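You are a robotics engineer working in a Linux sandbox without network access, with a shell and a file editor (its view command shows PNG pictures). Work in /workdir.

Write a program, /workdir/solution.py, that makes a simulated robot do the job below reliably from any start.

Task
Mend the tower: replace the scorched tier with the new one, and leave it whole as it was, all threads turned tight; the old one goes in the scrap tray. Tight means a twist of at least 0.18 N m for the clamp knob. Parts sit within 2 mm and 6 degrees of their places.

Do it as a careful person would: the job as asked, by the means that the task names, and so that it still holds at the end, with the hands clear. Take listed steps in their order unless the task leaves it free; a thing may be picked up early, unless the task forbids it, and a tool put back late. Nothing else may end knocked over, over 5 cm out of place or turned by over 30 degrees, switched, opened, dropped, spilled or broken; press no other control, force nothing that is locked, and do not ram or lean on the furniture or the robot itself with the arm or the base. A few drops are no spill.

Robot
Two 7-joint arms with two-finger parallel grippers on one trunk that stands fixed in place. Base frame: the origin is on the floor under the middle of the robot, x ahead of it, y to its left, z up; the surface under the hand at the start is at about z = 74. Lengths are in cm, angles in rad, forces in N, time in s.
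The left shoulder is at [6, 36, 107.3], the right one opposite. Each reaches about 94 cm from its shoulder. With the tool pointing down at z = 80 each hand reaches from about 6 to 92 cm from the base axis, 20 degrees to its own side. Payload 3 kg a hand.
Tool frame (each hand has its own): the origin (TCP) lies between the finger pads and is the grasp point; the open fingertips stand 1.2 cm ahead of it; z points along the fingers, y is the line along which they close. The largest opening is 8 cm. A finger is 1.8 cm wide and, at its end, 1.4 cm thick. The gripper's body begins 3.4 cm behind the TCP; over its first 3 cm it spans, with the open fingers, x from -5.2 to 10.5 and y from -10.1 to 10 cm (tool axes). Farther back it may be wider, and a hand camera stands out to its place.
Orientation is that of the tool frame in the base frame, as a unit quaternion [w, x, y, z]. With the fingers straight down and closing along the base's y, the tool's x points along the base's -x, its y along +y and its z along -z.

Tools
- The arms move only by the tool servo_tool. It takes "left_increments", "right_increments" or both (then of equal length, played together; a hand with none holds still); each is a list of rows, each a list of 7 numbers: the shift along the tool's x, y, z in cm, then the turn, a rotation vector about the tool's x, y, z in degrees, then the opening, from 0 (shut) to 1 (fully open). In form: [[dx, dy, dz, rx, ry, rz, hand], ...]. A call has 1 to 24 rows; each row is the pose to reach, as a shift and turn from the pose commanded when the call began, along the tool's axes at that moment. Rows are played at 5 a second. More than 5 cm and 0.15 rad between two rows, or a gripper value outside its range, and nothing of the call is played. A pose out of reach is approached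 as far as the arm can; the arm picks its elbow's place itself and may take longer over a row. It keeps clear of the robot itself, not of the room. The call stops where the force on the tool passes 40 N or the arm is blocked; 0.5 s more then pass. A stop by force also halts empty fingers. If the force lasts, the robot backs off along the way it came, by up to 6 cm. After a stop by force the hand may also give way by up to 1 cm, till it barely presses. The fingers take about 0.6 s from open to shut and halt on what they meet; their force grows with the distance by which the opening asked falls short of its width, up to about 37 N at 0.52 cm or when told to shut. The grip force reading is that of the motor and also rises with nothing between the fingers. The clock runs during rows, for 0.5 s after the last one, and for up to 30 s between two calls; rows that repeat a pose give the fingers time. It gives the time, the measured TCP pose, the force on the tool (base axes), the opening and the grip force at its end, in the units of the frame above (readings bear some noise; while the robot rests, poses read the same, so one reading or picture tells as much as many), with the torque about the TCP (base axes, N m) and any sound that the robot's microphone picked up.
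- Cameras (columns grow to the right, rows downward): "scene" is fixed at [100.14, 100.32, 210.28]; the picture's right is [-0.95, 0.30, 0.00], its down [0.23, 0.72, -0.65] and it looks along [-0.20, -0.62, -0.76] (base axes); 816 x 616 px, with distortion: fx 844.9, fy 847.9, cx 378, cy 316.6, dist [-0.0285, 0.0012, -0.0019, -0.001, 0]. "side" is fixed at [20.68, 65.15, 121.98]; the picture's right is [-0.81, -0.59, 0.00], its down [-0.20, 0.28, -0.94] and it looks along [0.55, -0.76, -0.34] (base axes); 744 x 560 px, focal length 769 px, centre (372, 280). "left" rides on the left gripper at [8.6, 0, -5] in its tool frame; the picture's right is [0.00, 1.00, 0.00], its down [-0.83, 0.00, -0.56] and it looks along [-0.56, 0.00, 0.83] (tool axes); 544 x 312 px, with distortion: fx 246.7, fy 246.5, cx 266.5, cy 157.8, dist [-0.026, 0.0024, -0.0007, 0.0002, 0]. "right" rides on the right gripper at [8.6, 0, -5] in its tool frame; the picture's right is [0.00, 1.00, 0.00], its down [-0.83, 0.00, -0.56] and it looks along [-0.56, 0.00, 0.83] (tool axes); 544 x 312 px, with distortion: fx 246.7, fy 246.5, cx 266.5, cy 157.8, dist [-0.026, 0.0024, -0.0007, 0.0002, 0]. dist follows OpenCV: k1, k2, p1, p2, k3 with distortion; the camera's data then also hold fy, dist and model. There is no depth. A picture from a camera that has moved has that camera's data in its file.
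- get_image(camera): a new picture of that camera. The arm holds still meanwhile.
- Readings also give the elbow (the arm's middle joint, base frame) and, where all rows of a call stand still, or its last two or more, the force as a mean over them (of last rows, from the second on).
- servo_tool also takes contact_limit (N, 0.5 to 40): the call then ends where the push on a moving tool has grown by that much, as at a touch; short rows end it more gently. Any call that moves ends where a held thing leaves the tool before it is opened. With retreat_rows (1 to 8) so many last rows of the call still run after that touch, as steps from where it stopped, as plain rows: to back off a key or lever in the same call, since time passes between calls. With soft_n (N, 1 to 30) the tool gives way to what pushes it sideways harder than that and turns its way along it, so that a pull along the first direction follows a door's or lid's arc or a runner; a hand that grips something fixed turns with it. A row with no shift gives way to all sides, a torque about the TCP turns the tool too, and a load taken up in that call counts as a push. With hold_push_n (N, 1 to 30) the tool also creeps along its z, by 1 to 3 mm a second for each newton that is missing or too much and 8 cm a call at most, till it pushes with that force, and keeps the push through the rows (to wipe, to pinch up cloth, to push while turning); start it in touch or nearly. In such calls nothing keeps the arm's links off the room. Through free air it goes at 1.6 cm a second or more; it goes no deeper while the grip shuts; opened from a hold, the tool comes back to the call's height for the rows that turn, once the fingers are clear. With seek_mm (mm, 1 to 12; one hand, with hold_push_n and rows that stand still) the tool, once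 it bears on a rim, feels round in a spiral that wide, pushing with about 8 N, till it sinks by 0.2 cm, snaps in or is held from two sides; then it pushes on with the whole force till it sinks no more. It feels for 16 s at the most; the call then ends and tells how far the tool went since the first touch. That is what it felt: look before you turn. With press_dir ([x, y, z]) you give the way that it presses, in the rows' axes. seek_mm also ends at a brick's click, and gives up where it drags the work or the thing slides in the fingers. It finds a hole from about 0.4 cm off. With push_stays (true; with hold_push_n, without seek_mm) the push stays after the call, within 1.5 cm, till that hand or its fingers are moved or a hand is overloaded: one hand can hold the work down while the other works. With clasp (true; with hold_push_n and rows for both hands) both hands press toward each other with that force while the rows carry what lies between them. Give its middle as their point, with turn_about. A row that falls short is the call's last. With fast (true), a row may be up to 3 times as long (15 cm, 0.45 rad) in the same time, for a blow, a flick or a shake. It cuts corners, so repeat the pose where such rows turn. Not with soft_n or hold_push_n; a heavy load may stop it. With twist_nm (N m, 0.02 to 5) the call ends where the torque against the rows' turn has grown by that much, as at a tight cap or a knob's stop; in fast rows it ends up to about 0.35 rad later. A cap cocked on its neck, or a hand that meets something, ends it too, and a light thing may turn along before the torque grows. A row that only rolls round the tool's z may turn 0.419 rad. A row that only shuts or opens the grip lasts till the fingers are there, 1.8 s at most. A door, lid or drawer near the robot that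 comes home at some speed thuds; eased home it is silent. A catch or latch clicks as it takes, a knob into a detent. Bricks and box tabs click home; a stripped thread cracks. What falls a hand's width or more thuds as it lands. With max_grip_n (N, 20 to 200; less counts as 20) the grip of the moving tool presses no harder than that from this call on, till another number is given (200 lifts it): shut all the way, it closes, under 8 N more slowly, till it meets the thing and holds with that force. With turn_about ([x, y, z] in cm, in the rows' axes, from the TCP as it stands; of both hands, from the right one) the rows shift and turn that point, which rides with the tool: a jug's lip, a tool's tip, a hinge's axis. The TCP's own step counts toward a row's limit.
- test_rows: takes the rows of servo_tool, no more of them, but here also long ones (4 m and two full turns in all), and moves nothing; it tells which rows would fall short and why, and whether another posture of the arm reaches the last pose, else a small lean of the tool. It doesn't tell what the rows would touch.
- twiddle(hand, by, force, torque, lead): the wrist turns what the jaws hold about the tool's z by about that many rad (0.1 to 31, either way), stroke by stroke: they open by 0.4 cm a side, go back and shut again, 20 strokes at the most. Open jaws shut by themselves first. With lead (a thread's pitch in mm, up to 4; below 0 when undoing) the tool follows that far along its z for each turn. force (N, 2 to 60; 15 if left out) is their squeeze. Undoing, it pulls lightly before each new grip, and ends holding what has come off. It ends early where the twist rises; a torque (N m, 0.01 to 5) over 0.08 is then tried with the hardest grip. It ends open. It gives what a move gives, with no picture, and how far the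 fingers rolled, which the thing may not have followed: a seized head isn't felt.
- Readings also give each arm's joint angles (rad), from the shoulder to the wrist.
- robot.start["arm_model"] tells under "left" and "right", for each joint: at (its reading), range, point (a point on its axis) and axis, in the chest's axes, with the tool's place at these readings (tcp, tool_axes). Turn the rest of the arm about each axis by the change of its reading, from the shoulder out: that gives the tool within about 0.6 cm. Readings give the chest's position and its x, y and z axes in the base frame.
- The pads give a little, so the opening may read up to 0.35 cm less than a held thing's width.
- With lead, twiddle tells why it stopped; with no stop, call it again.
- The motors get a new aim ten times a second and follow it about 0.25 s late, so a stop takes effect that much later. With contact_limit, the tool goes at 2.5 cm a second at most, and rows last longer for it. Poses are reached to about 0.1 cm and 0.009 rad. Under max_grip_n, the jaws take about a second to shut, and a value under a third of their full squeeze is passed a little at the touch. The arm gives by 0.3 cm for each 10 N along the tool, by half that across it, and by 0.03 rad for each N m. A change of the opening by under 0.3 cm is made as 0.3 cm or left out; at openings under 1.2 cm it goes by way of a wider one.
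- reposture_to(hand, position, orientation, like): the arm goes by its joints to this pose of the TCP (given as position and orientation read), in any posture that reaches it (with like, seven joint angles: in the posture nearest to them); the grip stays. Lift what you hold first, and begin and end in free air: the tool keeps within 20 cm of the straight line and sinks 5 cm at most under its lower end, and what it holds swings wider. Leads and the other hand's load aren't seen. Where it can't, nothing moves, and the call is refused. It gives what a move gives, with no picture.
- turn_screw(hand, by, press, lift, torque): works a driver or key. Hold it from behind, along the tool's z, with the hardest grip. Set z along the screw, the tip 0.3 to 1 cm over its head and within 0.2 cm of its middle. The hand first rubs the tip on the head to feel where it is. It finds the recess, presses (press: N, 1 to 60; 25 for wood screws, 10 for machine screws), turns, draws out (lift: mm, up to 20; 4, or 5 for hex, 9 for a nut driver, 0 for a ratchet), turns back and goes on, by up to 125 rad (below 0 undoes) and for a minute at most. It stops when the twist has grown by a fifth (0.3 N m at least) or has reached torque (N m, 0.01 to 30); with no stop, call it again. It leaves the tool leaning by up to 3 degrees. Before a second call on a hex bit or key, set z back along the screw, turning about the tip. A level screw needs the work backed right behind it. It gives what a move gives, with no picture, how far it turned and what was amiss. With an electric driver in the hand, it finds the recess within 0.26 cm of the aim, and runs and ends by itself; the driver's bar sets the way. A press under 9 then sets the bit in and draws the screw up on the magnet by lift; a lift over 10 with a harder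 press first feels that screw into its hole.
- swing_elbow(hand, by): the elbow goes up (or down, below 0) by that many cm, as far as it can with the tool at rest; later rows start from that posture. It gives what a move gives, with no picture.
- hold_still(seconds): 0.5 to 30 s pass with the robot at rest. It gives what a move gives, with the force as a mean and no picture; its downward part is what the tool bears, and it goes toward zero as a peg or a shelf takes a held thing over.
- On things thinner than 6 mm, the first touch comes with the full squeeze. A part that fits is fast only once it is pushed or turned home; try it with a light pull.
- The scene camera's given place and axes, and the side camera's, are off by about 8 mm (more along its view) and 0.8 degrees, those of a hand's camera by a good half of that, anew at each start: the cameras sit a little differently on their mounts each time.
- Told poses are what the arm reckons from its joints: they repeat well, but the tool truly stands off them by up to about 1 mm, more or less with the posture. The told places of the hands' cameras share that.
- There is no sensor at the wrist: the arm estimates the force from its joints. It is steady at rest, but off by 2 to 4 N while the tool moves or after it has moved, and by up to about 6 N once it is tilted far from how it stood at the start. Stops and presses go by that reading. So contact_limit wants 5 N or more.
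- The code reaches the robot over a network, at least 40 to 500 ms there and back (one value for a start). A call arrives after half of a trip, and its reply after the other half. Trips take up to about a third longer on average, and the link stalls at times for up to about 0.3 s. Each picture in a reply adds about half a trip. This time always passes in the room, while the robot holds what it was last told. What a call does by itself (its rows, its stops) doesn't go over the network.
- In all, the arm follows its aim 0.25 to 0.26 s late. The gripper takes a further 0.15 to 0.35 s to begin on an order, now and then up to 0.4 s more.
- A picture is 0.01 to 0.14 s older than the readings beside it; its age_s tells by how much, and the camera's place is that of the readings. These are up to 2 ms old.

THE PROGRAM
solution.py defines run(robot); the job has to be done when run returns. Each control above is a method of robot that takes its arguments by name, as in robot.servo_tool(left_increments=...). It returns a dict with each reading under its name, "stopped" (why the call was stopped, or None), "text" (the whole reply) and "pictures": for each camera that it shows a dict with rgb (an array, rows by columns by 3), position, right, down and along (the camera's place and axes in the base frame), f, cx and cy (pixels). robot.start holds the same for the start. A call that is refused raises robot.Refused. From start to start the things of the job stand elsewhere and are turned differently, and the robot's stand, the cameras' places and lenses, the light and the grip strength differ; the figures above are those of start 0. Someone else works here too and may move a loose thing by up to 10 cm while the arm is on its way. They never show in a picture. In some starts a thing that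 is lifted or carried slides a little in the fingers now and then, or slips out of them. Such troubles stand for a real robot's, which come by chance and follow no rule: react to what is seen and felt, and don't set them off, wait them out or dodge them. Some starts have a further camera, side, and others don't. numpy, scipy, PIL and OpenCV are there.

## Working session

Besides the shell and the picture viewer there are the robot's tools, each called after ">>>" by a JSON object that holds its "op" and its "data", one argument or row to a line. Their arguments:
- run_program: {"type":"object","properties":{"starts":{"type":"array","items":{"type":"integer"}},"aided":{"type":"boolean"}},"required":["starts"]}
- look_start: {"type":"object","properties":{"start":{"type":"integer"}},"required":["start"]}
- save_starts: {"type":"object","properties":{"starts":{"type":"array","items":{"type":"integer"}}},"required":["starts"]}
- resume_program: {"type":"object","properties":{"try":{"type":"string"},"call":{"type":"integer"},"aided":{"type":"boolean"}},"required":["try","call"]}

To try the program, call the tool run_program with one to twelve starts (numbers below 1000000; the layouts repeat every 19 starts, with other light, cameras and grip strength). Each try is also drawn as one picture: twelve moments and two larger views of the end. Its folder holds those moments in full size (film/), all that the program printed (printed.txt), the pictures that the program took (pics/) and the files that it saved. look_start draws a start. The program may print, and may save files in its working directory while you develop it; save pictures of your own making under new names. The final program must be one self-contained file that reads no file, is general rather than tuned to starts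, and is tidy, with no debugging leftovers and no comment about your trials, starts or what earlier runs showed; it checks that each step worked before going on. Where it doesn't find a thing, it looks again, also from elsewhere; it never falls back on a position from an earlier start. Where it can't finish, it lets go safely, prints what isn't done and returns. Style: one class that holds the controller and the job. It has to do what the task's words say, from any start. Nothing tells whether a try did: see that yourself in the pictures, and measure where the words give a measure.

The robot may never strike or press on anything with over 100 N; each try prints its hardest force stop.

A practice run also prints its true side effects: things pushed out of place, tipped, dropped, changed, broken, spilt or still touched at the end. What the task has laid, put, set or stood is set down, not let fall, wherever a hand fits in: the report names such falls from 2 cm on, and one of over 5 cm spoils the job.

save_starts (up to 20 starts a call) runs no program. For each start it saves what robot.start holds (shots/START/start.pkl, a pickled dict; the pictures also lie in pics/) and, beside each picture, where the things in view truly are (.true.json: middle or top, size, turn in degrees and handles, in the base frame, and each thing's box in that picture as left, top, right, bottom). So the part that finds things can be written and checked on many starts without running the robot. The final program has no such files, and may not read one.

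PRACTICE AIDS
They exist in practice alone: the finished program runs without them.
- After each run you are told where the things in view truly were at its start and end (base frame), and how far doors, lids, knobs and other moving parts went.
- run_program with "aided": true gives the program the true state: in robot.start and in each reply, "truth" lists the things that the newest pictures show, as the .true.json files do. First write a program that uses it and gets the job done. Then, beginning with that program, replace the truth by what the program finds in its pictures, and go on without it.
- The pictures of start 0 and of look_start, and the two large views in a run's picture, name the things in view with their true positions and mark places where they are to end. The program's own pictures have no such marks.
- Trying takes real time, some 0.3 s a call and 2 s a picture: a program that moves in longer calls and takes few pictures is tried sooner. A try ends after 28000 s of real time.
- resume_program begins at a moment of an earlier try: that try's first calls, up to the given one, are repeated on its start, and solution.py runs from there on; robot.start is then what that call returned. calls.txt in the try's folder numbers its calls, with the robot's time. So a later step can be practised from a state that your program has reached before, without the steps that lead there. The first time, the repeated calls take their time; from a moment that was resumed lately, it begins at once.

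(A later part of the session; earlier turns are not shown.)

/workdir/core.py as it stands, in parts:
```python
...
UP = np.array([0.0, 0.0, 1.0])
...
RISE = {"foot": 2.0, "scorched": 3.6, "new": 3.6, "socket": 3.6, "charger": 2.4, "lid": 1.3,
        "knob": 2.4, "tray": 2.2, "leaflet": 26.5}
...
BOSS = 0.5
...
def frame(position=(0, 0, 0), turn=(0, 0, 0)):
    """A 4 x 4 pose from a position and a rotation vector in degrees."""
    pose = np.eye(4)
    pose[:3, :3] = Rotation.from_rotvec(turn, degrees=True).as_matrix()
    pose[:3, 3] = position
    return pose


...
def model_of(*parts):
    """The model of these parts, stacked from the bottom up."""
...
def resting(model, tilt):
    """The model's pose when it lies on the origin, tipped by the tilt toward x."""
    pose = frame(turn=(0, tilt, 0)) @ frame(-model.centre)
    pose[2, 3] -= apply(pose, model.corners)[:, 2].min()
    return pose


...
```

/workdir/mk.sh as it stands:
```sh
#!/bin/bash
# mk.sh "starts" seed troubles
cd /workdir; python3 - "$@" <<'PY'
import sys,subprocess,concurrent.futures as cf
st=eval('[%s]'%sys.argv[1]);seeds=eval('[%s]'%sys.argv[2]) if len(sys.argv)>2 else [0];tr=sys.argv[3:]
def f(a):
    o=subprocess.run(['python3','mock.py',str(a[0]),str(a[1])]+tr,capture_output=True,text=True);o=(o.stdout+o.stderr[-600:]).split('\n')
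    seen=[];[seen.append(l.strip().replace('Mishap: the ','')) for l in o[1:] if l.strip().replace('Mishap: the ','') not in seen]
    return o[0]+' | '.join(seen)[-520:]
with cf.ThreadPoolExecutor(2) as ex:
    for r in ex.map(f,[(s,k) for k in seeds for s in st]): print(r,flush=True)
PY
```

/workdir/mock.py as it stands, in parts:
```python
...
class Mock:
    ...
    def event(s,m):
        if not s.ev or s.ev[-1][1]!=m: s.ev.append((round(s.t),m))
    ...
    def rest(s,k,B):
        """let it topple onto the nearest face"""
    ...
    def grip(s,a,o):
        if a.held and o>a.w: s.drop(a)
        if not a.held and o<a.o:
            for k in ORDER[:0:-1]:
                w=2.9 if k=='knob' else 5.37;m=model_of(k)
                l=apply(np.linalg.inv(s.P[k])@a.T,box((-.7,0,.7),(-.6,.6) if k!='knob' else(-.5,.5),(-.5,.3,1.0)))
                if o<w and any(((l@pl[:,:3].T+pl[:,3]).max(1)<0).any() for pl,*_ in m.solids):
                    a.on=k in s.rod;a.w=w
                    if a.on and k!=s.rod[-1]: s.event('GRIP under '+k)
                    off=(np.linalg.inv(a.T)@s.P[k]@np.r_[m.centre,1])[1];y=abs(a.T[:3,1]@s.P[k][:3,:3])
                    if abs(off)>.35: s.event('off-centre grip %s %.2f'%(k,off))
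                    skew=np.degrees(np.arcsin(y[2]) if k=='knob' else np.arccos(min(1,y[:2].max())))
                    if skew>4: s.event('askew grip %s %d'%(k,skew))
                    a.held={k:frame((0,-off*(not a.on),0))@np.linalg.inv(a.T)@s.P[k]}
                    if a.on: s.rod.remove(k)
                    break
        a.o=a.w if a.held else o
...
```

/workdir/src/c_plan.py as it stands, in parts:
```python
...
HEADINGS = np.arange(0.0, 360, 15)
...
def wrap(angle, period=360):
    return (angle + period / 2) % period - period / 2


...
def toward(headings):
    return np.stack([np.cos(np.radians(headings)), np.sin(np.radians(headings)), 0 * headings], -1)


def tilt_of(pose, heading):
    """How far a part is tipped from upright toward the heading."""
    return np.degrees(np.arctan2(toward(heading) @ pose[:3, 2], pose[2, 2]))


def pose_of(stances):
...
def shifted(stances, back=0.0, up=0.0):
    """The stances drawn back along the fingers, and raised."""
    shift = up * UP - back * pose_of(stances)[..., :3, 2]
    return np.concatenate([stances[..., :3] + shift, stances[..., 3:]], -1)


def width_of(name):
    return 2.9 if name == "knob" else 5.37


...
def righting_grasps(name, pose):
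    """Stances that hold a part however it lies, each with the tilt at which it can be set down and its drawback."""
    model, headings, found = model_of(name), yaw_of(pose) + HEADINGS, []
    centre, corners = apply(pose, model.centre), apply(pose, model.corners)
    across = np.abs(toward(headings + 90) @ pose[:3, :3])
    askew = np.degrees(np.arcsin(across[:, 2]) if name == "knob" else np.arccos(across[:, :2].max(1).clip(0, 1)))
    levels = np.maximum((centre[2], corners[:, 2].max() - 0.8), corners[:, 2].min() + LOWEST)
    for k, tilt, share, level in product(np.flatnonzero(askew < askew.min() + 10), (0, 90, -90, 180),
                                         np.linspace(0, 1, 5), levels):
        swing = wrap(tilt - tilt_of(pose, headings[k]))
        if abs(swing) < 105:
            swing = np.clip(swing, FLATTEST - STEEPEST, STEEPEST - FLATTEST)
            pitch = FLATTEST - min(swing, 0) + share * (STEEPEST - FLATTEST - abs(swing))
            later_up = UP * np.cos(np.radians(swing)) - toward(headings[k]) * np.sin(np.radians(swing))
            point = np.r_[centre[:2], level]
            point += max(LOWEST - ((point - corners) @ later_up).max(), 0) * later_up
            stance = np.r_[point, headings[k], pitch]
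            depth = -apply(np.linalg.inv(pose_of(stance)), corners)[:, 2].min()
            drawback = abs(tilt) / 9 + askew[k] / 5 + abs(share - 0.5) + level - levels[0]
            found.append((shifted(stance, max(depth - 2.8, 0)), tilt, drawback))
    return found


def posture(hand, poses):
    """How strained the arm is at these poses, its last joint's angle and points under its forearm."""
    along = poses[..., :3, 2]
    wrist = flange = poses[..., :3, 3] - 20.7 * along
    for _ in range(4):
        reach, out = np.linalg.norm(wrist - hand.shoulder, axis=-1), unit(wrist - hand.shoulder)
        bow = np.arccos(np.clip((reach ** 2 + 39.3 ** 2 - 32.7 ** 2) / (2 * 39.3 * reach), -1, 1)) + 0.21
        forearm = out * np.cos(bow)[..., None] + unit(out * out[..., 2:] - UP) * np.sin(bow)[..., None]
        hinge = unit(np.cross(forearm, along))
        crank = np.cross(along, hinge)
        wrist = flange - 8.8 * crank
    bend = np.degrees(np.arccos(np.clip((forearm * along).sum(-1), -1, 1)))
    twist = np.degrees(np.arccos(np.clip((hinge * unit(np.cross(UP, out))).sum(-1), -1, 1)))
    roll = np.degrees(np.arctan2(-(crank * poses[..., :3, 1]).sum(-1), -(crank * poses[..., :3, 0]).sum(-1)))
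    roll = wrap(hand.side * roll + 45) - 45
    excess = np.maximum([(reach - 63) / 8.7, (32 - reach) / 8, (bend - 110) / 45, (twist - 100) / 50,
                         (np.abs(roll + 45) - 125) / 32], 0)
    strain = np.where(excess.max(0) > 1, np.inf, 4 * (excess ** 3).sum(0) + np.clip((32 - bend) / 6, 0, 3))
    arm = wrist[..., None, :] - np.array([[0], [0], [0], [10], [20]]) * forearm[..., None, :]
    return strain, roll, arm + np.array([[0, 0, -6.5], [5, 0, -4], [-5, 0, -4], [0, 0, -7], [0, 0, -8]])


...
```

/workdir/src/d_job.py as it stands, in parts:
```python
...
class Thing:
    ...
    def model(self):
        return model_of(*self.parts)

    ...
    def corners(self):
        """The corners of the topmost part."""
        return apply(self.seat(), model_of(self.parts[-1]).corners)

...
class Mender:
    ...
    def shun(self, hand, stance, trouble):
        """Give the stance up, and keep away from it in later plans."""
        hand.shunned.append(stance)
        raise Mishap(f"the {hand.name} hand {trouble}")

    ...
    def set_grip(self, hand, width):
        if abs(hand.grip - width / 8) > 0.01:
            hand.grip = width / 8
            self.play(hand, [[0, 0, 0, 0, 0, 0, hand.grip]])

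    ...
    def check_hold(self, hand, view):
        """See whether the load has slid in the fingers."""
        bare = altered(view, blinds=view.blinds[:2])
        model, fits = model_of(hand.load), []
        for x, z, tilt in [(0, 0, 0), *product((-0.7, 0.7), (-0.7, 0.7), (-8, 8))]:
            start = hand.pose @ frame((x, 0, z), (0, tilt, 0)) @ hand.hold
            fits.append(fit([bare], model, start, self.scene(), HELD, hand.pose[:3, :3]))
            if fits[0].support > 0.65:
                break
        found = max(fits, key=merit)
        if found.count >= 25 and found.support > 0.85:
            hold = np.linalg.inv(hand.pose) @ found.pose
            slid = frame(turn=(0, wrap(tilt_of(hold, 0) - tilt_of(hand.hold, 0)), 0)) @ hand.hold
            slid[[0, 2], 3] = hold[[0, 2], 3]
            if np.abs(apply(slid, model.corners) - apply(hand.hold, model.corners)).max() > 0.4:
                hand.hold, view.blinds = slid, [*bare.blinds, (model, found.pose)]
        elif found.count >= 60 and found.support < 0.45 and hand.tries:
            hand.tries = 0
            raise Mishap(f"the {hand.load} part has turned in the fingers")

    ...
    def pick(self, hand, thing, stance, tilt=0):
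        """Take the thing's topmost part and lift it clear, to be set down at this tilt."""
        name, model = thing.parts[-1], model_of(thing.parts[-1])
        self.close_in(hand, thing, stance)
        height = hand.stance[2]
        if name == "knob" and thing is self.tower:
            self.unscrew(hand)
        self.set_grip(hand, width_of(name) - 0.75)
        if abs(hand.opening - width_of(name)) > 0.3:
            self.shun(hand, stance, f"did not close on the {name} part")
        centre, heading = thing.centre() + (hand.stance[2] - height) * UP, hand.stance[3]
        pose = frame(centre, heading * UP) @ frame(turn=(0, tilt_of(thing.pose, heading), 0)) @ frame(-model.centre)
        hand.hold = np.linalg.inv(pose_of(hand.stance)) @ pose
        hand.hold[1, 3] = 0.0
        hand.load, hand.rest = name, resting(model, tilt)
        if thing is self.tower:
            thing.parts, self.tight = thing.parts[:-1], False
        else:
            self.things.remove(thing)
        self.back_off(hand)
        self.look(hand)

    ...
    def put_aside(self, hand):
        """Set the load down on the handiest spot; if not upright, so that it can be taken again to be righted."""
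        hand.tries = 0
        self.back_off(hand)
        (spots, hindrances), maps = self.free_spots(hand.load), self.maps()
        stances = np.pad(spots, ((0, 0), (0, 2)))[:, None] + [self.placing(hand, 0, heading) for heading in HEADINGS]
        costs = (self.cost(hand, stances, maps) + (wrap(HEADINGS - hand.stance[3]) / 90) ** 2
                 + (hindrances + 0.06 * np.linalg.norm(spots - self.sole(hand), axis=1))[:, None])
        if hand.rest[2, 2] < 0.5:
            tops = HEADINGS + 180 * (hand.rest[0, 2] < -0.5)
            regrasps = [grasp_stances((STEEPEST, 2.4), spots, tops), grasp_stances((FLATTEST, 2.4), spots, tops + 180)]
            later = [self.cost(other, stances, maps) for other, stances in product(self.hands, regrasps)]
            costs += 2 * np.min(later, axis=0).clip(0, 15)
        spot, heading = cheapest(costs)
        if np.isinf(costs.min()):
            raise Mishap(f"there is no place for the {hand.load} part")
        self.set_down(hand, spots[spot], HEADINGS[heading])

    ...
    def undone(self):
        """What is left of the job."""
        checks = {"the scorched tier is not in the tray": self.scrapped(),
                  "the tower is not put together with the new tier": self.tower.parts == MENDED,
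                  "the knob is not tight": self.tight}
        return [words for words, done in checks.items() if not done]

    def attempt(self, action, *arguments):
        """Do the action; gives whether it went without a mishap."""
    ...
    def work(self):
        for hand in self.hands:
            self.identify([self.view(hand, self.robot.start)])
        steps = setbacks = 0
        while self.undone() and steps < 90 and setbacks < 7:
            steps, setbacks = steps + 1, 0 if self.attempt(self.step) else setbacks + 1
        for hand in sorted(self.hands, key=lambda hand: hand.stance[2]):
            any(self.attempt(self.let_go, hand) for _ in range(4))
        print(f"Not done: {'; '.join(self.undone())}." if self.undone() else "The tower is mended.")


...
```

```bash
cd /workdir; grep FAIL mk_c.txt; grep -E "STEP|plan|pick|MISHAP|identify|UNWIND" mk/4_2/log.txt | tail -50 | cut -c1-200
```

```text
4 2 FAIL [(189, '(moved charger)'), (218, '(slide)'), (263, 'short left'), (362, '(slip knob)'), (362, '(lies tilt 66)')] ach. | knob part is out of the hands' reach. | Traceback (most recent call last): | File "<string>", line 173, in run | File "<string>", line 1503, in work | File "<string>", line 1485, in attempt | File "<string>", line 156, in step | RuntimeError: too long |  | robot 681 s, real 240 s, calls 356
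7 2 FAIL [(100, '(slide)'), (111, '(moved tray)'), (199, '(slide)'), (235, '(slip scorched)'), (235, '(lies tilt 180)'), (268, 'HIT tray by right load')] stopped,'text':'','chest position':s.st['chest position'],'truth':s.truth()} | ~~~~~~~^^ | File "/workdir/mock.py", line 52, in truth | return [dict(name=NAMES[k],centre=apply(T,model_of(k).centre).round(2).tolist(),yaw=round(yaw_of(T)),tilt=round(np.degrees(np.arccos(min(1,T[2,2]))))) for k,T in s.P.items()] | ~~~~~^^^^^^^^^^^^^^^^^^^^^^^^^^^^^^^^^^^^^^ | ValueError: cannot convert float NaN to integer |  | robot 267 s, real 63 s, calls 143 | /workdir/mock.py:52: RuntimeWarning: invalid value encountered in arccos
  480 MISHAP the knob part is out of the hands' reach
  480 STEP call 272 ['fo', 'ne', 'so', 'ch', 'li'] ['scorched'] cpu 127 real 134
  496  identify v090 ['foot [-0.11  0.08 -0.  ] y0 e0.2', 'tray [-0.  0.  0.] y0 e0.2', 'leaf [-0.01  0.   -0.  ] y0 e0.2', 'scor [0.02 0.01 0.  ] y0 e0.2', 'knob [-0. -0.  0.] y0 tilt66/66 e0.1'] mis
  496 STEP call 279 ['fo', 'ne', 'so', 'ch', 'li'] ['scorched', 'knob'] cpu 135 real 143
  496 MISHAP the knob part is out of the hands' reach
  496 STEP call 279 ['fo', 'ne', 'so', 'ch', 'li'] ['scorched'] cpu 135 real 143
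  513  identify v093 ['foot [-0.11  0.08 -0.  ] y0 e0.2', 'tray [-0.  0.  0.] y0 e0.2', 'leaf [-0.01  0.   -0.  ] y0 e0.2', 'scor [0.02 0.01 0.  ] y0 e0.2', 'knob [-0. -0.  0.] y0 tilt66/66 e0.1'] mis
  513 STEP call 286 ['fo', 'ne', 'so', 'ch', 'li'] ['scorched', 'knob'] cpu 144 real 152
  513 MISHAP the knob part is out of the hands' reach
  513 STEP call 286 ['fo', 'ne', 'so', 'ch', 'li'] ['scorched'] cpu 144 real 152
  530  identify v096 ['foot [-0.11  0.08 -0.  ] y0 e0.2', 'tray [-0.  0.  0.] y0 e0.2', 'leaf [-0.01  0.   -0.  ] y0 e0.2', 'scor [0.02 0.01 0.  ] y0 e0.2', 'knob [-0. -0.  0.] y0 tilt66/66 e0.1'] mis
  530 STEP call 293 ['fo', 'ne', 'so', 'ch', 'li'] ['scorched', 'knob'] cpu 152 real 162
  530 MISHAP the knob part is out of the hands' reach
  530 STEP call 293 ['fo', 'ne', 'so', 'ch', 'li'] ['scorched'] cpu 152 real 162
  547  identify v099 ['foot [-0.11  0.08 -0.  ] y0 e0.2', 'tray [-0.  0.  0.] y0 e0.2', 'leaf [-0.01  0.   -0.  ] y0 e0.2', 'scor [0.02 0.01 0.  ] y0 e0.2', 'knob [-0. -0.  0.] y0 tilt66/66 e0.1'] mis
  547 STEP call 300 ['fo', 'ne', 'so', 'ch', 'li'] ['scorched', 'knob'] cpu 161 real 170
  547 MISHAP the knob part is out of the hands' reach
  547 STEP call 300 ['fo', 'ne', 'so', 'ch', 'li'] ['scorched'] cpu 161 real 170
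  564  identify v102 ['foot [-0.11  0.08 -0.  ] y0 e0.2', 'tray [-0.  0.  0.] y0 e0.2', 'leaf [-0.01  0.   -0.  ] y0 e0.2', 'scor [0.02 0.01 0.  ] y0 e0.2', 'knob [-0. -0.  0.] y0 tilt66/66 e0.1'] mis
  564 STEP call 307 ['fo', 'ne', 'so', 'ch', 'li'] ['scorched', 'knob'] cpu 169 real 180
  564 MISHAP the knob part is out of the hands' reach
  564 STEP call 307 ['fo', 'ne', 'so', 'ch', 'li'] ['scorched'] cpu 169 real 180
  580  identify v105 ['foot [-0.11  0.08 -0.  ] y0 e0.2', 'tray [-0.  0.  0.] y0 e0.2', 'leaf [-0.01  0.   -0.  ] y0 e0.2', 'scor [0.02 0.01 0.  ] y0 e0.2', 'knob [-0. -0. -0.] y0 tilt66/66 e0.1'] mis
  580 STEP call 314 ['fo', 'ne', 'so', 'ch', 'li'] ['scorched', 'knob'] cpu 177 real 188
  580 MISHAP the knob part is out of the hands' reach
  580 STEP call 314 ['fo', 'ne', 'so', 'ch', 'li'] ['scorched'] cpu 177 real 188
  597  identify v108 ['foot [-0.11  0.08 -0.  ] y0 e0.2', 'tray [-0.  0.  0.] y0 e0.2', 'leaf [-0.01  0.   -0.  ] y0 e0.2', 'scor [0.02 0.01 0.  ] y0 e0.2', 'knob [-0.  0. -0.] y0 tilt66/66 e0.1'] mis
  597 STEP call 321 ['fo', 'ne', 'so', 'ch', 'li'] ['scorched', 'knob'] cpu 186 real 197
  597 MISHAP the knob part is out of the hands' reach
  597 STEP call 321 ['fo', 'ne', 'so', 'ch', 'li'] ['scorched'] cpu 186 real 197
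  614  identify v111 ['foot [-0.11  0.08 -0.  ] y0 e0.2', 'tray [-0.  0.  0.] y0 e0.2', 'leaf [-0.01  0.   -0.  ] y0 e0.2', 'scor [0.02 0.01 0.  ] y0 e0.2', 'knob [-0. -0. -0.] y0 tilt66/66 e0.1'] mis
  614 STEP call 328 ['fo', 'ne', 'so', 'ch', 'li'] ['scorched', 'knob'] cpu 194 real 205
  614 MISHAP the knob part is out of the hands' reach
  614 STEP call 328 ['fo', 'ne', 'so', 'ch', 'li'] ['scorched'] cpu 194 real 205
  631  identify v114 ['foot [-0.11  0.08 -0.  ] y0 e0.2', 'tray [-0.  0.  0.] y0 e0.2', 'leaf [-0.01  0.   -0.  ] y0 e0.2', 'scor [0.02 0.01 0.  ] y0 e0.2', 'knob [ 0. -0. -0.] y0 tilt66/66 e0.1'] mis
  631 STEP call 335 ['fo', 'ne', 'so', 'ch', 'li'] ['scorched', 'knob'] cpu 202 real 214
  631 MISHAP the knob part is out of the hands' reach
  631 STEP call 335 ['fo', 'ne', 'so', 'ch', 'li'] ['scorched'] cpu 202 real 214
  648  identify v117 ['foot [-0.11  0.08 -0.  ] y0 e0.2', 'tray [-0.  0.  0.] y0 e0.2', 'leaf [-0.01  0.   -0.  ] y0 e0.2', 'scor [0.02 0.01 0.  ] y0 e0.2', 'knob [-0. -0. -0.] y0 tilt66/66 e0.1'] mis
  648 STEP call 342 ['fo', 'ne', 'so', 'ch', 'li'] ['scorched', 'knob'] cpu 210 real 222
  648 MISHAP the knob part is out of the hands' reach
  648 STEP call 342 ['fo', 'ne', 'so', 'ch', 'li'] ['scorched'] cpu 210 real 222
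  664  identify v120 ['foot [-0.11  0.08 -0.  ] y0 e0.2', 'tray [-0.  0.  0.] y0 e0.2', 'leaf [-0.01  0.   -0.  ] y0 e0.2', 'scor [0.02 0.01 0.  ] y0 e0.2', 'knob [-0. -0. -0.] y0 tilt66/66 e0.1'] mis
  664 STEP call 349 ['fo', 'ne', 'so', 'ch', 'li'] ['scorched', 'knob'] cpu 218 real 231
  664 MISHAP the knob part is out of the hands' reach
  664 STEP call 349 ['fo', 'ne', 'so', 'ch', 'li'] ['scorched'] cpu 218 real 231
  681  identify v123 ['foot [-0.11  0.08 -0.  ] y0 e0.2', 'tray [-0.  0.  0.] y0 e0.2', 'leaf [-0.01  0.   -0.  ] y0 e0.2', 'scor [0.02 0.01 0.  ] y0 e0.2', 'knob [-0. -0. -0.] y0 tilt66/66 e0.1'] mis
  681 STEP call 356 ['fo', 'ne', 'so', 'ch', 'li'] ['scorched', 'knob'] cpu 226 real 240
  681 MISHAP the knob part is out of the hands' reach
  681 STEP call 356 ['fo', 'ne', 'so', 'ch', 'li'] ['scorched'] cpu 226 real 240
```

```bash
cd /workdir; awk '$1>=350 && $1<=382' mk/4_2/log.txt | cut -c1-260; echo; awk '$1>=250 && $1<=266' mk/4_2/log.txt | cut -c1-200; echo; awk '$1>=235' mk/7_2/log.txt | cut -c1-240 | head -40
```

```text
  350   look v063 [70. 10. 98. 83. 90.] | foot [ 0. -0. -0.] y0 n225 s1.00 e0.14; tray [-0.  0.  0.] y0 n106 s1.00 e0.28; knob [ 0.01 -0.01 -0.  ] y-21 n40 s1.00 e0.24; scor [0.02 0.01 0.  ] y0 n87 s0.97 e0.31
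  350 STEP call 213 ['fo', 'ne', 'so', 'ch', 'li'] ['knob', 'scorched'] cpu 65 real 69
  350  plan knob left (90, 2.0) from 15 to foot [69.7  9.9] 15
  350  pick knob left [61.   -3.01 76.   15.   90.  ] tilt 0
  351    #214 servo l 1  [69.71, 9.9, 97.55] F [0, 0, 0] T0.00 o 8.0 q [0.3, 0.5, 0.0, 1.6, -0.0, 1.0, -1.3] e28  
  354    #215 servo l 11  [60.98, -3.0, 86.5] F [0, 0, 0] T0.00 o 8.0 q [0.4, 0.6, 0.3, 1.7, -0.2, 0.8, -2.1] e25  
  354   look v064 [61. -3. 86. 15. 90.] | foot [-0.11  0.08 -0.  ] y0 n42 s1.00 e0.14*; knob [0.01 0.   0.  ] y-21 n36 s1.00 e0.15*
  356    #217 servo l 4  [60.99, -2.99, 80.5] F [0, 0, 0] T0.00 o 8.0 q [0.4, 0.8, 0.2, 1.7, -0.3, 0.7, -2.1] e23  
  356   look v065 [61. -3. 80. 15. 90.] | foot [-0.11  0.08 -0.  ] y0 n31 s1.00 e0.19; knob [0.01 0.01 0.  ] y-21 n39 s1.00 e0.13*
  357    #219 servo l 2 {'contact_limit': 12} [61.0, -3.0, 76.0] F [0, 0, 0] T0.00 o 8.0 q [0.4, 0.9, 0.2, 1.7, -0.3, 0.7, -2.1] e23  
  358    #220 servo l 1  [61.0, -3.0, 76.0] F [0, 0, 0] T0.00 o 2.9 q [0.4, 0.9, 0.2, 1.7, -0.3, 0.7, -2.1] e23  
  360    #221 servo l 4  [61.0, -3.0, 79.0] F [0, 0, 0] T0.00 o 2.9 q [0.4, 0.8, 0.2, 1.7, -0.3, 0.7, -2.1] e23  
  360   look v066 [61. -3. 79. 15. 90.] | HOLD n23 s1.00 d[ 0.01 -0.   -0.01] r[-0.1  0.1 -0.1] knob [0. 0. 0.] y-24; foot [-0.11  0.08 -0.  ] y0 n31 s1.00 e0.18
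  360 STEP call 222 ['fo', 'ne', 'so', 'ch', 'li'] ['scorched'] cpu 67 real 70
  360  plan knob left (90, 2.0) from 15 to foot [69.58  9.98] 15
  362    #223 servo l 12  [64.49, 2.27, 90.45] F [0, 0, 0] T0.00 o 2.15 q [0.3, 0.6, 0.3, 1.7, -0.2, 0.9, -2.2] e27 the held thing left the tool 
  362 MISHAP the knob part slipped out of the left hand
  362 STEP call 223 ['fo', 'ne', 'so', 'ch', 'li'] ['scorched'] cpu 67 real 71
  368    #224 servo l 24  [64.49, 2.26, 93.52] F [0, 0, 0] T0.00 o 2.15 q [0.7, 0.5, -0.2, 1.7, 0.1, 0.9, 0.4] e23  
  370    #225 servo l 5  [64.5, 2.27, 94.0] F [0, 0, 0] T0.00 o 2.15 q [0.8, 0.5, -0.3, 1.7, 0.2, 1.0, 0.9] e22  
  374    #227 servo l 16  [64.49, 2.27, 94.0] F [0, 0, 0] T0.00 o 2.15 q [0.5, 0.5, 0.0, 1.7, -0.0, 0.9, -0.8] e25  
  378    #229 servo l 16  [64.49, 2.28, 94.0] F [0, 0, 0] T0.00 o 2.15 q [0.3, 0.5, 0.3, 1.7, -0.2, 0.9, -2.4] e28  
  379  identify v069 ['foot [-0.11  0.08 -0.  ] y0 e0.2', 'tray [-0.  0.  0.] y0 e0.2', 'leaf [-0.01  0.   -0.  ] y0 e0.2', 'scor [0.02 0.01 0.  ] y0 e0.2', 'knob [ 0.01 -0.02  0.  ] y-0 tilt66/66 e0.1L'] missing []
  379 STEP call 230 ['fo', 'ne', 'so', 'ch', 'li'] ['scorched', 'knob'] cpu 76 real 80
  379 MISHAP the knob part is out of the hands' reach
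  379 STEP call 230 ['fo', 'ne', 'so', 'ch', 'li'] ['scorched'] cpu 76 real 80

  250   look v043 [60.  5. 84. 83. 30.] | HOLD n118 s1.00 d[ 0.02  0.02 -0.03] r[-0.3 -0.2 -0.4] new [ 0.    0.   -0.01] y0; foot [ 0.08  0.04 -0.  ] y0 n111 s0.99 e0.15*; lid [0.02 0.09 0.  ] y-0 n11
  252    #146 servo l 7  [69.66, 8.94, 92.71] F [0, 0, 0] T0.00 o 5.37 q [0.6, 1.0, 0.2, 1.0, -1.0, 1.8, -0.9] e19  
  252   look v044 [70.  9. 93. 83. 30.] | HOLD n119 s1.00 d[-0.43  0.03  0.02] r[-0.3 -2.5 -0.4] SLID new [-0.01  0.    0.  ] y0 tilt2/2; lid [ 0.06 -0.02  0.  ] y-0 n91 s1.00 e0.19*; char [ 0.02 -0.0
  253    #148 servo l 1  [69.68, 9.02, 91.55] F [0, 0, 0] T0.00 o 5.37 q [0.6, 1.0, 0.1, 1.0, -1.0, 1.8, -0.9] e18  
  259    #149 servo l 24 {'contact_limit': 7} [69.68, 9.02, 80.14] F [0, 0, 0] T0.00 o 5.37 q [0.6, 1.3, 0.1, 0.9, -1.0, 1.7, -0.8] e17  
  260    #150 servo l 3 {'contact_limit': 7} [69.68, 9.02, 78.99] F [0, 0, 0] T0.00 o 5.37 q [0.6, 1.3, 0.1, 0.8, -1.0, 1.7, -0.8] e17 the force on the tool changed by as much as was asked 
  260   lowered gap -0.06 new [ 0.01  0.   -0.  ] y0
  261    #151 servo l 1  [69.68, 9.02, 78.99] F [0, 0, 0] T0.00 o 7.17 q [0.6, 1.3, 0.1, 0.8, -1.0, 1.7, -0.8] e17  
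  263    #152 servo l 6  [69.36, 6.24, 80.45] F [0, 0, 0] T0.00 o 7.17 q [0.6, 1.4, 0.1, 0.6, -1.0, 1.8, -0.9] e16  
  263   look v045 [69.  6. 80. 83. 27.] | foot [-0.   -0.01 -0.  ] y0 n231 s1.00 e0.11*; lid [-0.03 -0.03  0.  ] y0 n59 s1.00 e0.19*; char [ 0.02 -0.02  0.  ] y0 n40 s0.82 e0.43; sock [ 0.07 -0.11 -0.
  263 STEP call 153 ['fo', 'ne'] ['knob', 'lid', 'charger', 'socket', 'scorched'] cpu 51 real 54
  263  plan socket right (30, 2.7) from -14 to foot [69.7   9.89] -7
  263  pick socket right [ 54.11  12.14  76.7  -14.44  30.  ] tilt 0

  235    #127 servo r 4  [76.45, -6.57, 84.11] F [0, 0, 0] T0.00 o 4.62 q [0.4, 1.0, 0.0, 1.2, -0.1, 1.0, 0.6] e-25 the held thing left the tool 
  235 MISHAP the scorched part slipped out of the right hand
  235 STEP call 127 ['fo'] ['new', 'knob', 'lid', 'charger', 'socket'] cpu 43 real 45
  239    #128 servo r 19  [76.76, -6.61, 92.31] F [0, 0, 0] T0.00 o 4.62 q [0.1, 0.9, 0.4, 1.1, -0.3, 1.2, -1.5] e-29  
  241    #129 repos r 0  [76.76, -6.62, 92.31] F [0, 0, 0] T0.00 o 4.62 q [0.3, 0.9, 0.1, 1.1, -0.1, 1.1, -1.6] e-26  
  244    #130 servo r 9  [76.88, -6.64, 94.0] F [0, 0, 0] T0.00 o 4.62 q [0.2, 0.9, 0.2, 1.1, -0.2, 1.2, -2.4] e-27  
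  248    #132 servo r 16  [76.89, -6.63, 94.0] F [0, 0, 0] T0.00 o 4.62 q [0.4, 0.9, -0.0, 1.1, 0.0, 1.2, -0.8] e-24  
  253    #134 servo r 16  [76.88, -6.64, 94.0] F [0, 0, 0] T0.00 o 4.62 q [0.6, 0.9, -0.3, 1.1, 0.3, 1.2, 0.8] e-22  
  253  identify v040 ['foot [-0.  0. -0.] y0 e0.2', 'tray [-0.    0.01  0.  ] y0 e0.1', 'new [ 0.03 -0.02 -0.  ] y0 e0.1', 'leaf [ 0. -0. -0.] y0 e0.2', 'knob [-0.02 -0.01 -0.  ] y-23 e0.2', 'lid [ 0.02 -0.03  0.  ] y-0 e0.2', 'char [ 0.04 
  253 STEP call 135 ['fo'] ['new', 'knob', 'lid', 'charger', 'socket', 'scorched'] cpu 58 real 61
  253  pick scorched right [84.76  0.33 77.3  -4.7  36.  ] tilt -90
  254    #136 servo r 1  [76.88, -6.64, 94.0] F [0, 0, 0] T0.00 o 8.0 q [0.6, 0.9, -0.3, 1.1, 0.3, 1.2, 0.8] e-22  
  260    #137 servo r 24  [71.08, -4.91, 92.64] F [0, 0, 0] T0.00 o 8.0 q [0.7, 0.7, -0.1, 1.5, -0.7, 1.1, -1.2] e-19  
  262    #138 servo r 9  [79.77, 0.75, 79.3] F [0, 0, 0] T0.00 o 8.0 q [0.7, 1.1, -0.3, 1.2, -1.4, 0.3, -1.2] e-18  
  263   look v041 [80.  1. 79. -5. 36.] | tray [ 0.02 -0.01  0.  ] y0 n46 s1.00 e0.13*; scor [-0.01 -0.   -0.  ] y0 tilt179/180 n79 s1.00 e0.12*
  264    #140 servo r 2  [76.31, 1.03, 83.48] F [0, 0, 0] T0.00 o 8.0 q [0.8, 1.0, -0.4, 1.4, -1.4, 0.3, -1.1] e-17  
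  266    #141 servo r 4  [81.15, 0.61, 79.94] F [0, 0, 0] T0.00 o 8.0 q [0.6, 1.1, -0.3, 1.2, -1.3, 0.3, -1.2] e-19  
  266   look v042 [81.  1. 80. -5. 36.] | tray [ 0.01 -0.02  0.  ] y0 n44 s1.00 e0.14*; scor [-0. -0. -0.] y0 tilt179/180 n62 s1.00 e0.12*
  267    #143 servo r 2 {'contact_limit': 12} [84.78, 0.31, 77.3] F [0, 0, 0] T0.00 o 8.0 q [0.5, 1.3, -0.2, 0.9, -1.2, 0.3, -1.4] e-21  
  267 Traceback (most recent call last):
  File "<string>", line 173, in run
  File "<string>", line 1503, in work
  File "<string>", line 1485, in attempt
  File "<string>", line 158, in step
  File "<string>", line 1465, in step
  File "<string>", line 1434, in tidy
  File "<string>", line 110, in pick
  File "<string>", line 1229, in pick
  File "<string>", line 850, in set_grip
  File "<string>", line 114, in play
  File "<string>", line 803, in play
  File "<string>", line 34, in call
  File "/workdir/mock.py", line 200, in servo_tool
    return s.reply()
           ~~~~~~~^^
  File "/workdir/mock.py", line 54, in reply
    r={'time':s.t,'stopped':stopped,'text':'','chest position':s.st['chest position'],'truth':s.truth()}
                                                                                              ~~~~~~~^^
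  File "/workdir/mock.py", line 52, in truth
    return [dict(name=NAMES[k],centre=apply(T,model_of(k).centre).round(2).tolist(),yaw=round(yaw_of(T)),tilt=round(np.degrees(np.arccos(min(1,T[2,2]))))) for k,T in s.P.items()]
```

```bash
cd /workdir; cat mk_c.txt | cut -c1-12 | tr '\n' ' '; grep FAIL mk_c.txt | tail -n +3; grep -o "([0-9]*, '[^(][^']*')" mk_c.txt | tr '\n' ' '; grep -n "width_of" src/*.py
```

```text
0 2 OK  [(8, 1 2 OK  [(12 2 2 OK  [(10 3 2 OK  [(1, 4 2 FAIL [(1 5 2 OK  [(15 6 2 OK  [(15 7 2 FAIL [(1 8 2 OK  [(11 9 2 OK  [(10 (211, 'HIT table left') (113, 'HIT table left') (288, 'HIT other arm') (263, 'short left') (376, 'HIT table right') (268, 'HIT tray by right load') (298, 'HIT socket by left hand') src/c_plan.py:61:def width_of(name):
src/d_job.py:81:        if hand.load and ("left the tool" in stopped or hand.opening < width_of(hand.load) - 0.5):
src/d_job.py:432:        radius, things = 0.65 * width_of(name), self.obstacles(*without)
src/d_job.py:506:        self.set_grip(hand, width_of(name) - 0.75)
src/d_job.py:507:        if abs(hand.opening - width_of(name)) > 0.3:
src/d_job.py:620:        rows = [[0, 0, PITCH * angle / 360, 0, 0, angle, (width_of("knob") - squeeze) / 8] for angle in turns]
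src/d_job.py:669:                self.set_grip(hand, width_of("knob") - 0.75)
```

```bash
cd /workdir; grep -E "HIT (other|socket)" mk_c.txt | cut -c1-420; 
```

```text
3 2 OK  [(1, '(moved new)'), (157, '(moved charger)'), (183, '(slip socket)'), (183, '(lies tilt 0)'), (253, '(slide)'), (288, 'HIT other arm'), (301, '(slip new)'), (301, '(lies tilt 0)'), (417, '(slide)')] socket part slipped out of the left hand. | new part slipped out of the left hand. | The tower is mended. | robot 576 s, real 105 s, calls 309 | 
9 2 OK  [(106, '(moved tray)'), (226, '(moved new)'), (295, '(slide)'), (297, '(slip socket)'), (297, '(lies tilt 90)'), (298, 'HIT socket by left hand'), (357, '(slide)'), (428, '(slip lid)'), (428, '(lies tilt 0)'), (459, '(slide)'), (477, '(seek 0.25)'), (494, '(slide)')] new part has been moved. | socket part slipped out of the left hand. | lid part slipped out of the left hand. | The tower is mended. | robot 608
```

```bash
cd /workdir; awk '$1>=268 && $1<=294' mk/3_2/log.txt | cut -c1-200; echo;  awk '$1>=293 && $1<=303' mk/9_2/log.txt | cut -c1-200
```

```text
  270    #144 servo l 18  [57.68, -19.26, 87.2] F [0, 0, 0] T0.00 o 8.0 q [0.7, 0.9, 0.2, 1.2, -0.2, 1.0, -1.7] e16  
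  270   look v041 [ 58. -19.  87.  30.  90.] | foot [-0.03  0.   -0.  ] y1 n76 s1.00 e0.17*; tray [ 0.01  0.02 -0.  ] y0 n76 s1.00 e0.15; new [ 0. -0. -0.] y1 n195 s1.00 e0.13*; sock [-0.02 -0.02 -0. 
  272    #146 servo l 4  [57.72, -19.2, 81.2] F [0, 0, 0] T0.00 o 8.0 q [0.7, 1.0, 0.2, 1.2, -0.2, 1.0, -1.7] e15  
  272   look v042 [ 58. -19.  81.  30.  90.] | foot [-0.03  0.   -0.  ] y1 n29 s1.00 e0.21; tray [ 0.01  0.02 -0.  ] y0 n59 s1.00 e0.13*; new [ 0. -0.  0.] y1 n208 s1.00 e0.12*; sock [-0.02 -0.01 -0. 
  273    #148 servo l 2 {'contact_limit': 12} [57.71, -19.2, 76.7] F [0, 0, 0] T0.00 o 8.0 q [0.7, 1.1, 0.2, 1.2, -0.2, 0.9, -1.7] e15  
  274    #149 servo l 1  [57.71, -19.2, 76.7] F [0, 0, 0] T0.00 o 5.37 q [0.7, 1.1, 0.2, 1.2, -0.2, 0.9, -1.7] e15  
  276    #150 servo l 4  [57.71, -19.2, 79.7] F [0, 0, 0] T0.00 o 5.37 q [0.7, 1.0, 0.2, 1.2, -0.2, 0.9, -1.7] e15  
  276   look v043 [ 58. -19.  80.  30.  90.] | HOLD n109 s1.00 d[ 0.01  0.   -0.01] r[-0.  0.  0.] new [0. 0. 0.] y1; tray [ 0.01  0.02 -0.  ] y0 n54 s1.00 e0.13*; sock [-0.02 -0.01 -0.  ] y0 n182 s1.
  276 STEP call 151 ['fo'] ['knob', 'lid', 'charger', 'socket', 'scorched'] cpu 55 real 56
  276  plan new left (90, 2.7) from 30 to spot [ 46. -24.] 15
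  279    #152 servo l 7  [46.0, -24.0, 79.2] F [0, 0, 0] T0.00 o 5.37 q [0.8, 0.9, 0.3, 1.4, -0.3, 0.8, -1.7] e13  
  279   look v044 [ 46. -24.  79.  15.  90.] | HOLD n109 s1.00 d[-0.42  0.    0.07] r[-0.  -4.6  0.1] SLID new [0.   0.   0.01] y0 tilt4/5; sock [-0.02  0.   -0.  ] y0 n75 s1.00 e0.13*
  280    #154 servo l 1  [46.19, -23.95, 78.6] F [0, 0, 0] T0.00 o 5.37 q [0.8, 0.9, 0.2, 1.4, -0.3, 0.8, -1.7] e13  
  282    #155 servo l 5 {'contact_limit': 7} [46.19, -23.95, 76.74] F [0, 0, 0] T0.00 o 5.37 q [0.8, 1.0, 0.2, 1.4, -0.4, 0.8, -1.7] e12 the force on the tool changed by as much as was asked 
  282   lowered gap -0.06 new [-0.   -0.    0.01] y-0
  283    #156 servo l 1  [46.19, -23.95, 76.74] F [0, 0, 0] T0.00 o 7.17 q [0.8, 1.0, 0.2, 1.4, -0.4, 0.8, -1.7] e12  
  285    #157 servo l 6  [45.38, -24.18, 87.21] F [0, 0, 0] T0.00 o 7.17 q [0.8, 0.8, 0.2, 1.5, -0.3, 0.9, -1.7] e15  
  285   look v045 [ 45. -24.  87.  15.  85.] | sock [-0.03  0.   -0.  ] y0 n222 s0.99 e0.14*; new [ 0. -0.  0.] y-0 n194 s1.00 e0.13*
  285 STEP call 158 ['fo'] ['knob', 'lid', 'charger', 'socket', 'scorched', 'new'] cpu 56 real 58
  285  plan new left (30, 2.7) from 15 to foot [55.07  0.6 ] 24
  285  pick new left [ 45.04 -24.26  76.7   14.85  30.  ] tilt 0
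  286    #159 servo l 1  [45.38, -24.18, 87.21] F [0, 0, 0] T0.00 o 8.0 q [0.8, 0.8, 0.2, 1.5, -0.3, 0.9, -1.7] e15  
  289    #160 servo l 10  [36.24, -26.59, 81.95] F [0, 0, 0] T0.00 o 8.0 q [1.4, 0.9, -0.1, 1.5, -1.1, 1.2, -0.8] e7  
  289   look v046 [ 36. -27.  82.  15.  30.] | foot [-0.03  0.   -0.  ] y1 n195 s1.00 e0.22; tray [ 0.01  0.02 -0.  ] y0 n48 s1.00 e0.26; sock [-0.03  0.   -0.  ] y0 n184 s0.99 e0.17; new [-0.01 -0.  
  291    #162 servo l 4  [41.26, -25.26, 78.95] F [0, 0, 0] T0.00 o 8.0 q [1.4, 1.0, -0.1, 1.5, -1.1, 1.1, -0.8] e6  
  291   look v047 [ 41. -25.  79.  15.  30.] | foot [-0.03  0.   -0.  ] y1 n135 s1.00 e0.21; tray [ 0.01  0.02 -0.  ] y0 n50 s1.00 e0.23; sock [-0.02 -0.   -0.  ] y0 n200 s1.00 e0.14*; new [-0.01 -0. 
  293    #164 servo l 2 {'contact_limit': 12} [45.02, -24.25, 76.7] F [0, 0, 0] T0.00 o 8.0 q [1.3, 1.0, -0.2, 1.4, -1.2, 1.0, -0.8] e6  
  294    #165 servo l 1  [45.02, -24.25, 76.7] F [0, 0, 0] T0.00 o 5.37 q [1.3, 1.0, -0.2, 1.4, -1.2, 1.0, -0.8] e6  

  293    #169 servo l 2 {'contact_limit': 12} [55.86, 30.49, 76.7] F [0, 0, 0] T0.00 o 8.0 q [0.1, 1.0, -0.2, 1.5, 0.6, 1.7, 0.2] e34  
  294    #170 servo l 1  [55.86, 30.49, 76.7] F [0, 0, 0] T0.00 o 5.37 q [0.1, 1.0, -0.2, 1.5, 0.6, 1.7, 0.2] e34  
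  295    #171 servo l 4  [55.86, 30.49, 79.7] F [0, 0, 0] T0.00 o 5.37 q [0.1, 0.9, -0.3, 1.6, 0.5, 1.8, 0.2] e34  
  296   look v050 [  56.   30.   80. -150.   30.] | HOLD n119 s1.00 d[ 0.   -0.01 -0.01] r[ 0.1 -0.1  0.3] sock [-0.  0.  0.] y0; foot [-0.03 -0.03  0.01] y-0 n197 s1.00 e0.14*; char [-0.01  0.01  0. 
  296 STEP call 172 ['fo', 'ne'] ['knob', 'lid', 'charger', 'scorched'] cpu 57 real 60
  296  plan socket left (30, 2.7) from -150 to foot [57.67 13.37] -134
  297    #173 servo l 9  [63.58, 22.52, 79.71] F [0, 0, 0] T0.00 o 4.62 q [0.1, 1.1, -0.2, 1.2, 0.7, 1.8, 0.5] e33 the held thing left the tool 
  297 MISHAP the socket part slipped out of the left hand
  297 STEP call 173 ['fo', 'ne'] ['knob', 'lid', 'charger', 'scorched'] cpu 57 real 60
  300    #174 servo l 9  [62.95, 21.99, 92.7] F [0, 0, 0] T0.00 o 4.62 q [0.6, 0.4, -0.4, 2.0, 0.3, 1.0, 0.7] e28  
  302    #175 repos l 0  [62.94, 21.99, 92.69] F [0, 0, 0] T0.00 o 4.62 q [0.2, 0.3, 0.0, 2.0, 0.2, 0.9, 0.8] e32  
  303    #176 servo l 2  [62.82, 21.88, 94.0] F [0, 0, 0] T0.00 o 4.62 q [0.3, 0.3, -0.0, 2.1, 0.0, 0.8, 1.0] e32  
```

```bash
cd /workdir; pkill -f mk.sh; pkill -f "python3 -"; pkill -f mock.py; sleep 1; cat mk_c.txt | cut -c1-9 | tr '\n' ' '; python3 - <<'E'
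p='src/d_job.py';s=open(p).read()
def rep(a,b):
    global s
    assert s.count(a)==1,a
    s=s.replace(a,b)
rep("hand.opening < width_of(hand.load) - 0.5):","hand.opening < hand.width - 0.5):")
rep('''        self.set_grip(hand, width_of(name) - 0.75)
        if abs(hand.opening - width_of(name)) > 0.3:
            self.shun(hand, stance, f"did not close on the {name} part")
        centre, heading = thing.centre() + (hand.stance[2] - height) * UP, hand.stance[3]
        pose = frame(centre, heading * UP) @ frame(turn=(0, tilt_of(thing.pose, heading), 0)) @ frame(-model.centre)
        hand.hold = np.linalg.inv(pose_of(hand.stance)) @ pose
        hand.hold[1, 3] = 0.0
        hand.load, hand.rest = name, resting(model, tilt)
''','''        endwise = np.round(toward(stance[3] + 90) @ thing.pose[:3, 2])
        hand.width = RISE[name] if endwise else width_of(name)
        self.set_grip(hand, hand.width - 0.75)
        if not -0.3 < hand.opening - hand.width < 0.3 + BOSS * abs(endwise):
            self.shun(hand, stance, f"did not close on the {name} part")
        centre, heading = thing.centre() + (hand.stance[2] - height) * UP, hand.stance[3] + 90 * endwise
        pose = frame(centre, heading * UP) @ frame(turn=(0, 90 if endwise else tilt_of(thing.pose, heading), 0))
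        hand.hold = np.linalg.inv(pose_of(hand.stance)) @ pose
        hand.hold[1, 3] = 0.0
        hand.hold = hand.hold @ frame(-model.centre)
        hand.load, hand.rest = name, frame(turn=90 * endwise * UP) @ resting(model, tilt * endwise ** 2 if endwise else tilt)
''')
rep("resting(model, tilt * endwise ** 2 if endwise else tilt)","resting(model, tilt)")
rep('''            slid = frame(turn=(0, wrap(tilt_of(hold, 0) - tilt_of(hand.hold, 0)), 0)) @ hand.hold
''','''            turn = Rotation.from_matrix(hold[:3, :3] @ hand.hold[:3, :3].T).as_rotvec(degrees=True)
            slid = frame(turn=turn * (0, 1, 0)) @ hand.hold
''')
rep('''            tops = HEADINGS + 180 * (hand.rest[0, 2] < -0.5)
''','''            tops = HEADINGS + np.degrees(np.arctan2(hand.rest[1, 2], hand.rest[0, 2] + 1e-6))
''')
rep('''        while self.undone() and steps < 90 and setbacks < 7:
            steps, setbacks = steps + 1, 0 if self.attempt(self.step) else setbacks + 1
''','''        while self.undone() and steps < 100 and setbacks < 18:
            steps += 1
            setbacks += not self.attempt(self.step)
''')
open(p,'w').write(s)
p='src/c_plan.py';s=open(p).read()
rep('''            found.append((shifted(stance, max(depth - 2.8, 0)), tilt, drawback))
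    return found
''','''            found.append((shifted(stance, max(depth - 2.8, 0)), tilt, drawback))
    if abs(pose[2, 2]) < 0.6:
        top = np.degrees(np.arctan2(pose[1, 2], pose[0, 2]))
        found += [(np.r_[centre[:2], levels[0], top + turn, pitch], 90, 15 + abs(pitch - 90) / 20)
                  for turn, pitch in product((90, -90), (70, 90, 110))]
    return found
''')
rep('''    """Stances that hold a part however it lies, each with the tilt at which it can be set down and its drawback."""
''','''    """Stances that hold a part however it lies, each with the tilt at which it can be set down and its drawback.

    As a last resort, a part that lies on its side is taken by its two ends, which can only move it.
    """
''')
rep('''    excess = np.maximum([(reach - 63) / 8.7, (32 - reach) / 8, (bend - 110) / 45, (twist - 100) / 50,
                         (np.abs(roll + 45) - 125) / 32], 0)
''','''    other_arm = np.linalg.norm(wrist[..., :2] - hand.shoulder[:2] * (1, -1), axis=-1)
    excess = np.maximum([(reach - 63) / 8.7, (32 - reach) / 8, (bend - 110) / 45, (twist - 100) / 50,
                         (np.abs(roll + 45) - 125) / 32, (28 - other_arm) / 8], 0)
''')
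open(p,'w').write(s)
p='mock.py';s=open(p).read()
rep("np.arccos(min(1,T[2,2]))","np.arccos(np.clip(T[2,2],-1,1))")
rep('''                w=2.9 if k=='knob' else 5.37;m=model_of(k)
''','''                w=2.9 if k=='knob' else 5.37;m=model_of(k);end=abs(a.T[:3,1]@s.P[k][:3,2])>.7
                if end: w=np.ptp(m.corners[:,2])
''')
rep("if skew>4: s.event","if end: s.event('(endwise)')\n                    elif skew>4: s.event")
open(p,'w').write(s)
E
./build.sh dev; ./mk.sh "4,7,3" "2" jmsdt
```

```text
0 2 OK  [ 1 2 OK  [ 2 2 OK  [ 3 2 OK  [ 4 2 FAIL  5 2 OK  [ 6 2 OK  [ 7 2 FAIL  8 2 OK  [ 9 2 OK  [ 10 2 OK     1701 solution.py
4 2 OK  [(189, '(moved charger)'), (218, '(slide)'), (263, 'short left'), (362, '(slip knob)'), (362, '(lies tilt 66)'), (395, '(endwise)'), (399, '(slip knob)'), (399, '(lies tilt 180)'), (444, 'set down askew knob 24'), (444, 'HIT table right'), (482, 'set down askew knob 24'), (503, '(slide)'), (520, '(seek 0.18)')] knob part slipped out of the left hand. | knob part slipped out of the right hand. | The tower is mended. | robot 633 s, real 227 s, calls 346 | 
7 2 OK  [(100, '(slide)'), (111, '(moved tray)'), (199, '(slide)'), (235, '(slip scorched)'), (235, '(lies tilt 180)'), (268, 'HIT tray by right load'), (270, '(slide)'), (278, '(slip scorched)'), (278, '(lies tilt 90)'), (279, 'HIT scorched by right hand'), (312, '(slide)')] scorched part slipped out of the right hand. | right hand met something as it came down. | The tower is mended. | robot 633 s, real 242 s, calls 342 | 
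3 2 OK  [(1, '(moved new)'), (157, '(moved charger)'), (183, '(slip socket)'), (183, '(lies tilt 0)'), (253, '(slide)'), (288, 'HIT other arm'), (302, '(slip new)'), (302, '(lies tilt 0)'), (456, '(slide)'), (471, '(seek 0.48)')] socket part slipped out of the left hand. | new part slipped out of the left hand. | The tower is mended. | robot 584 s, real 164 s, calls 310 | 
```

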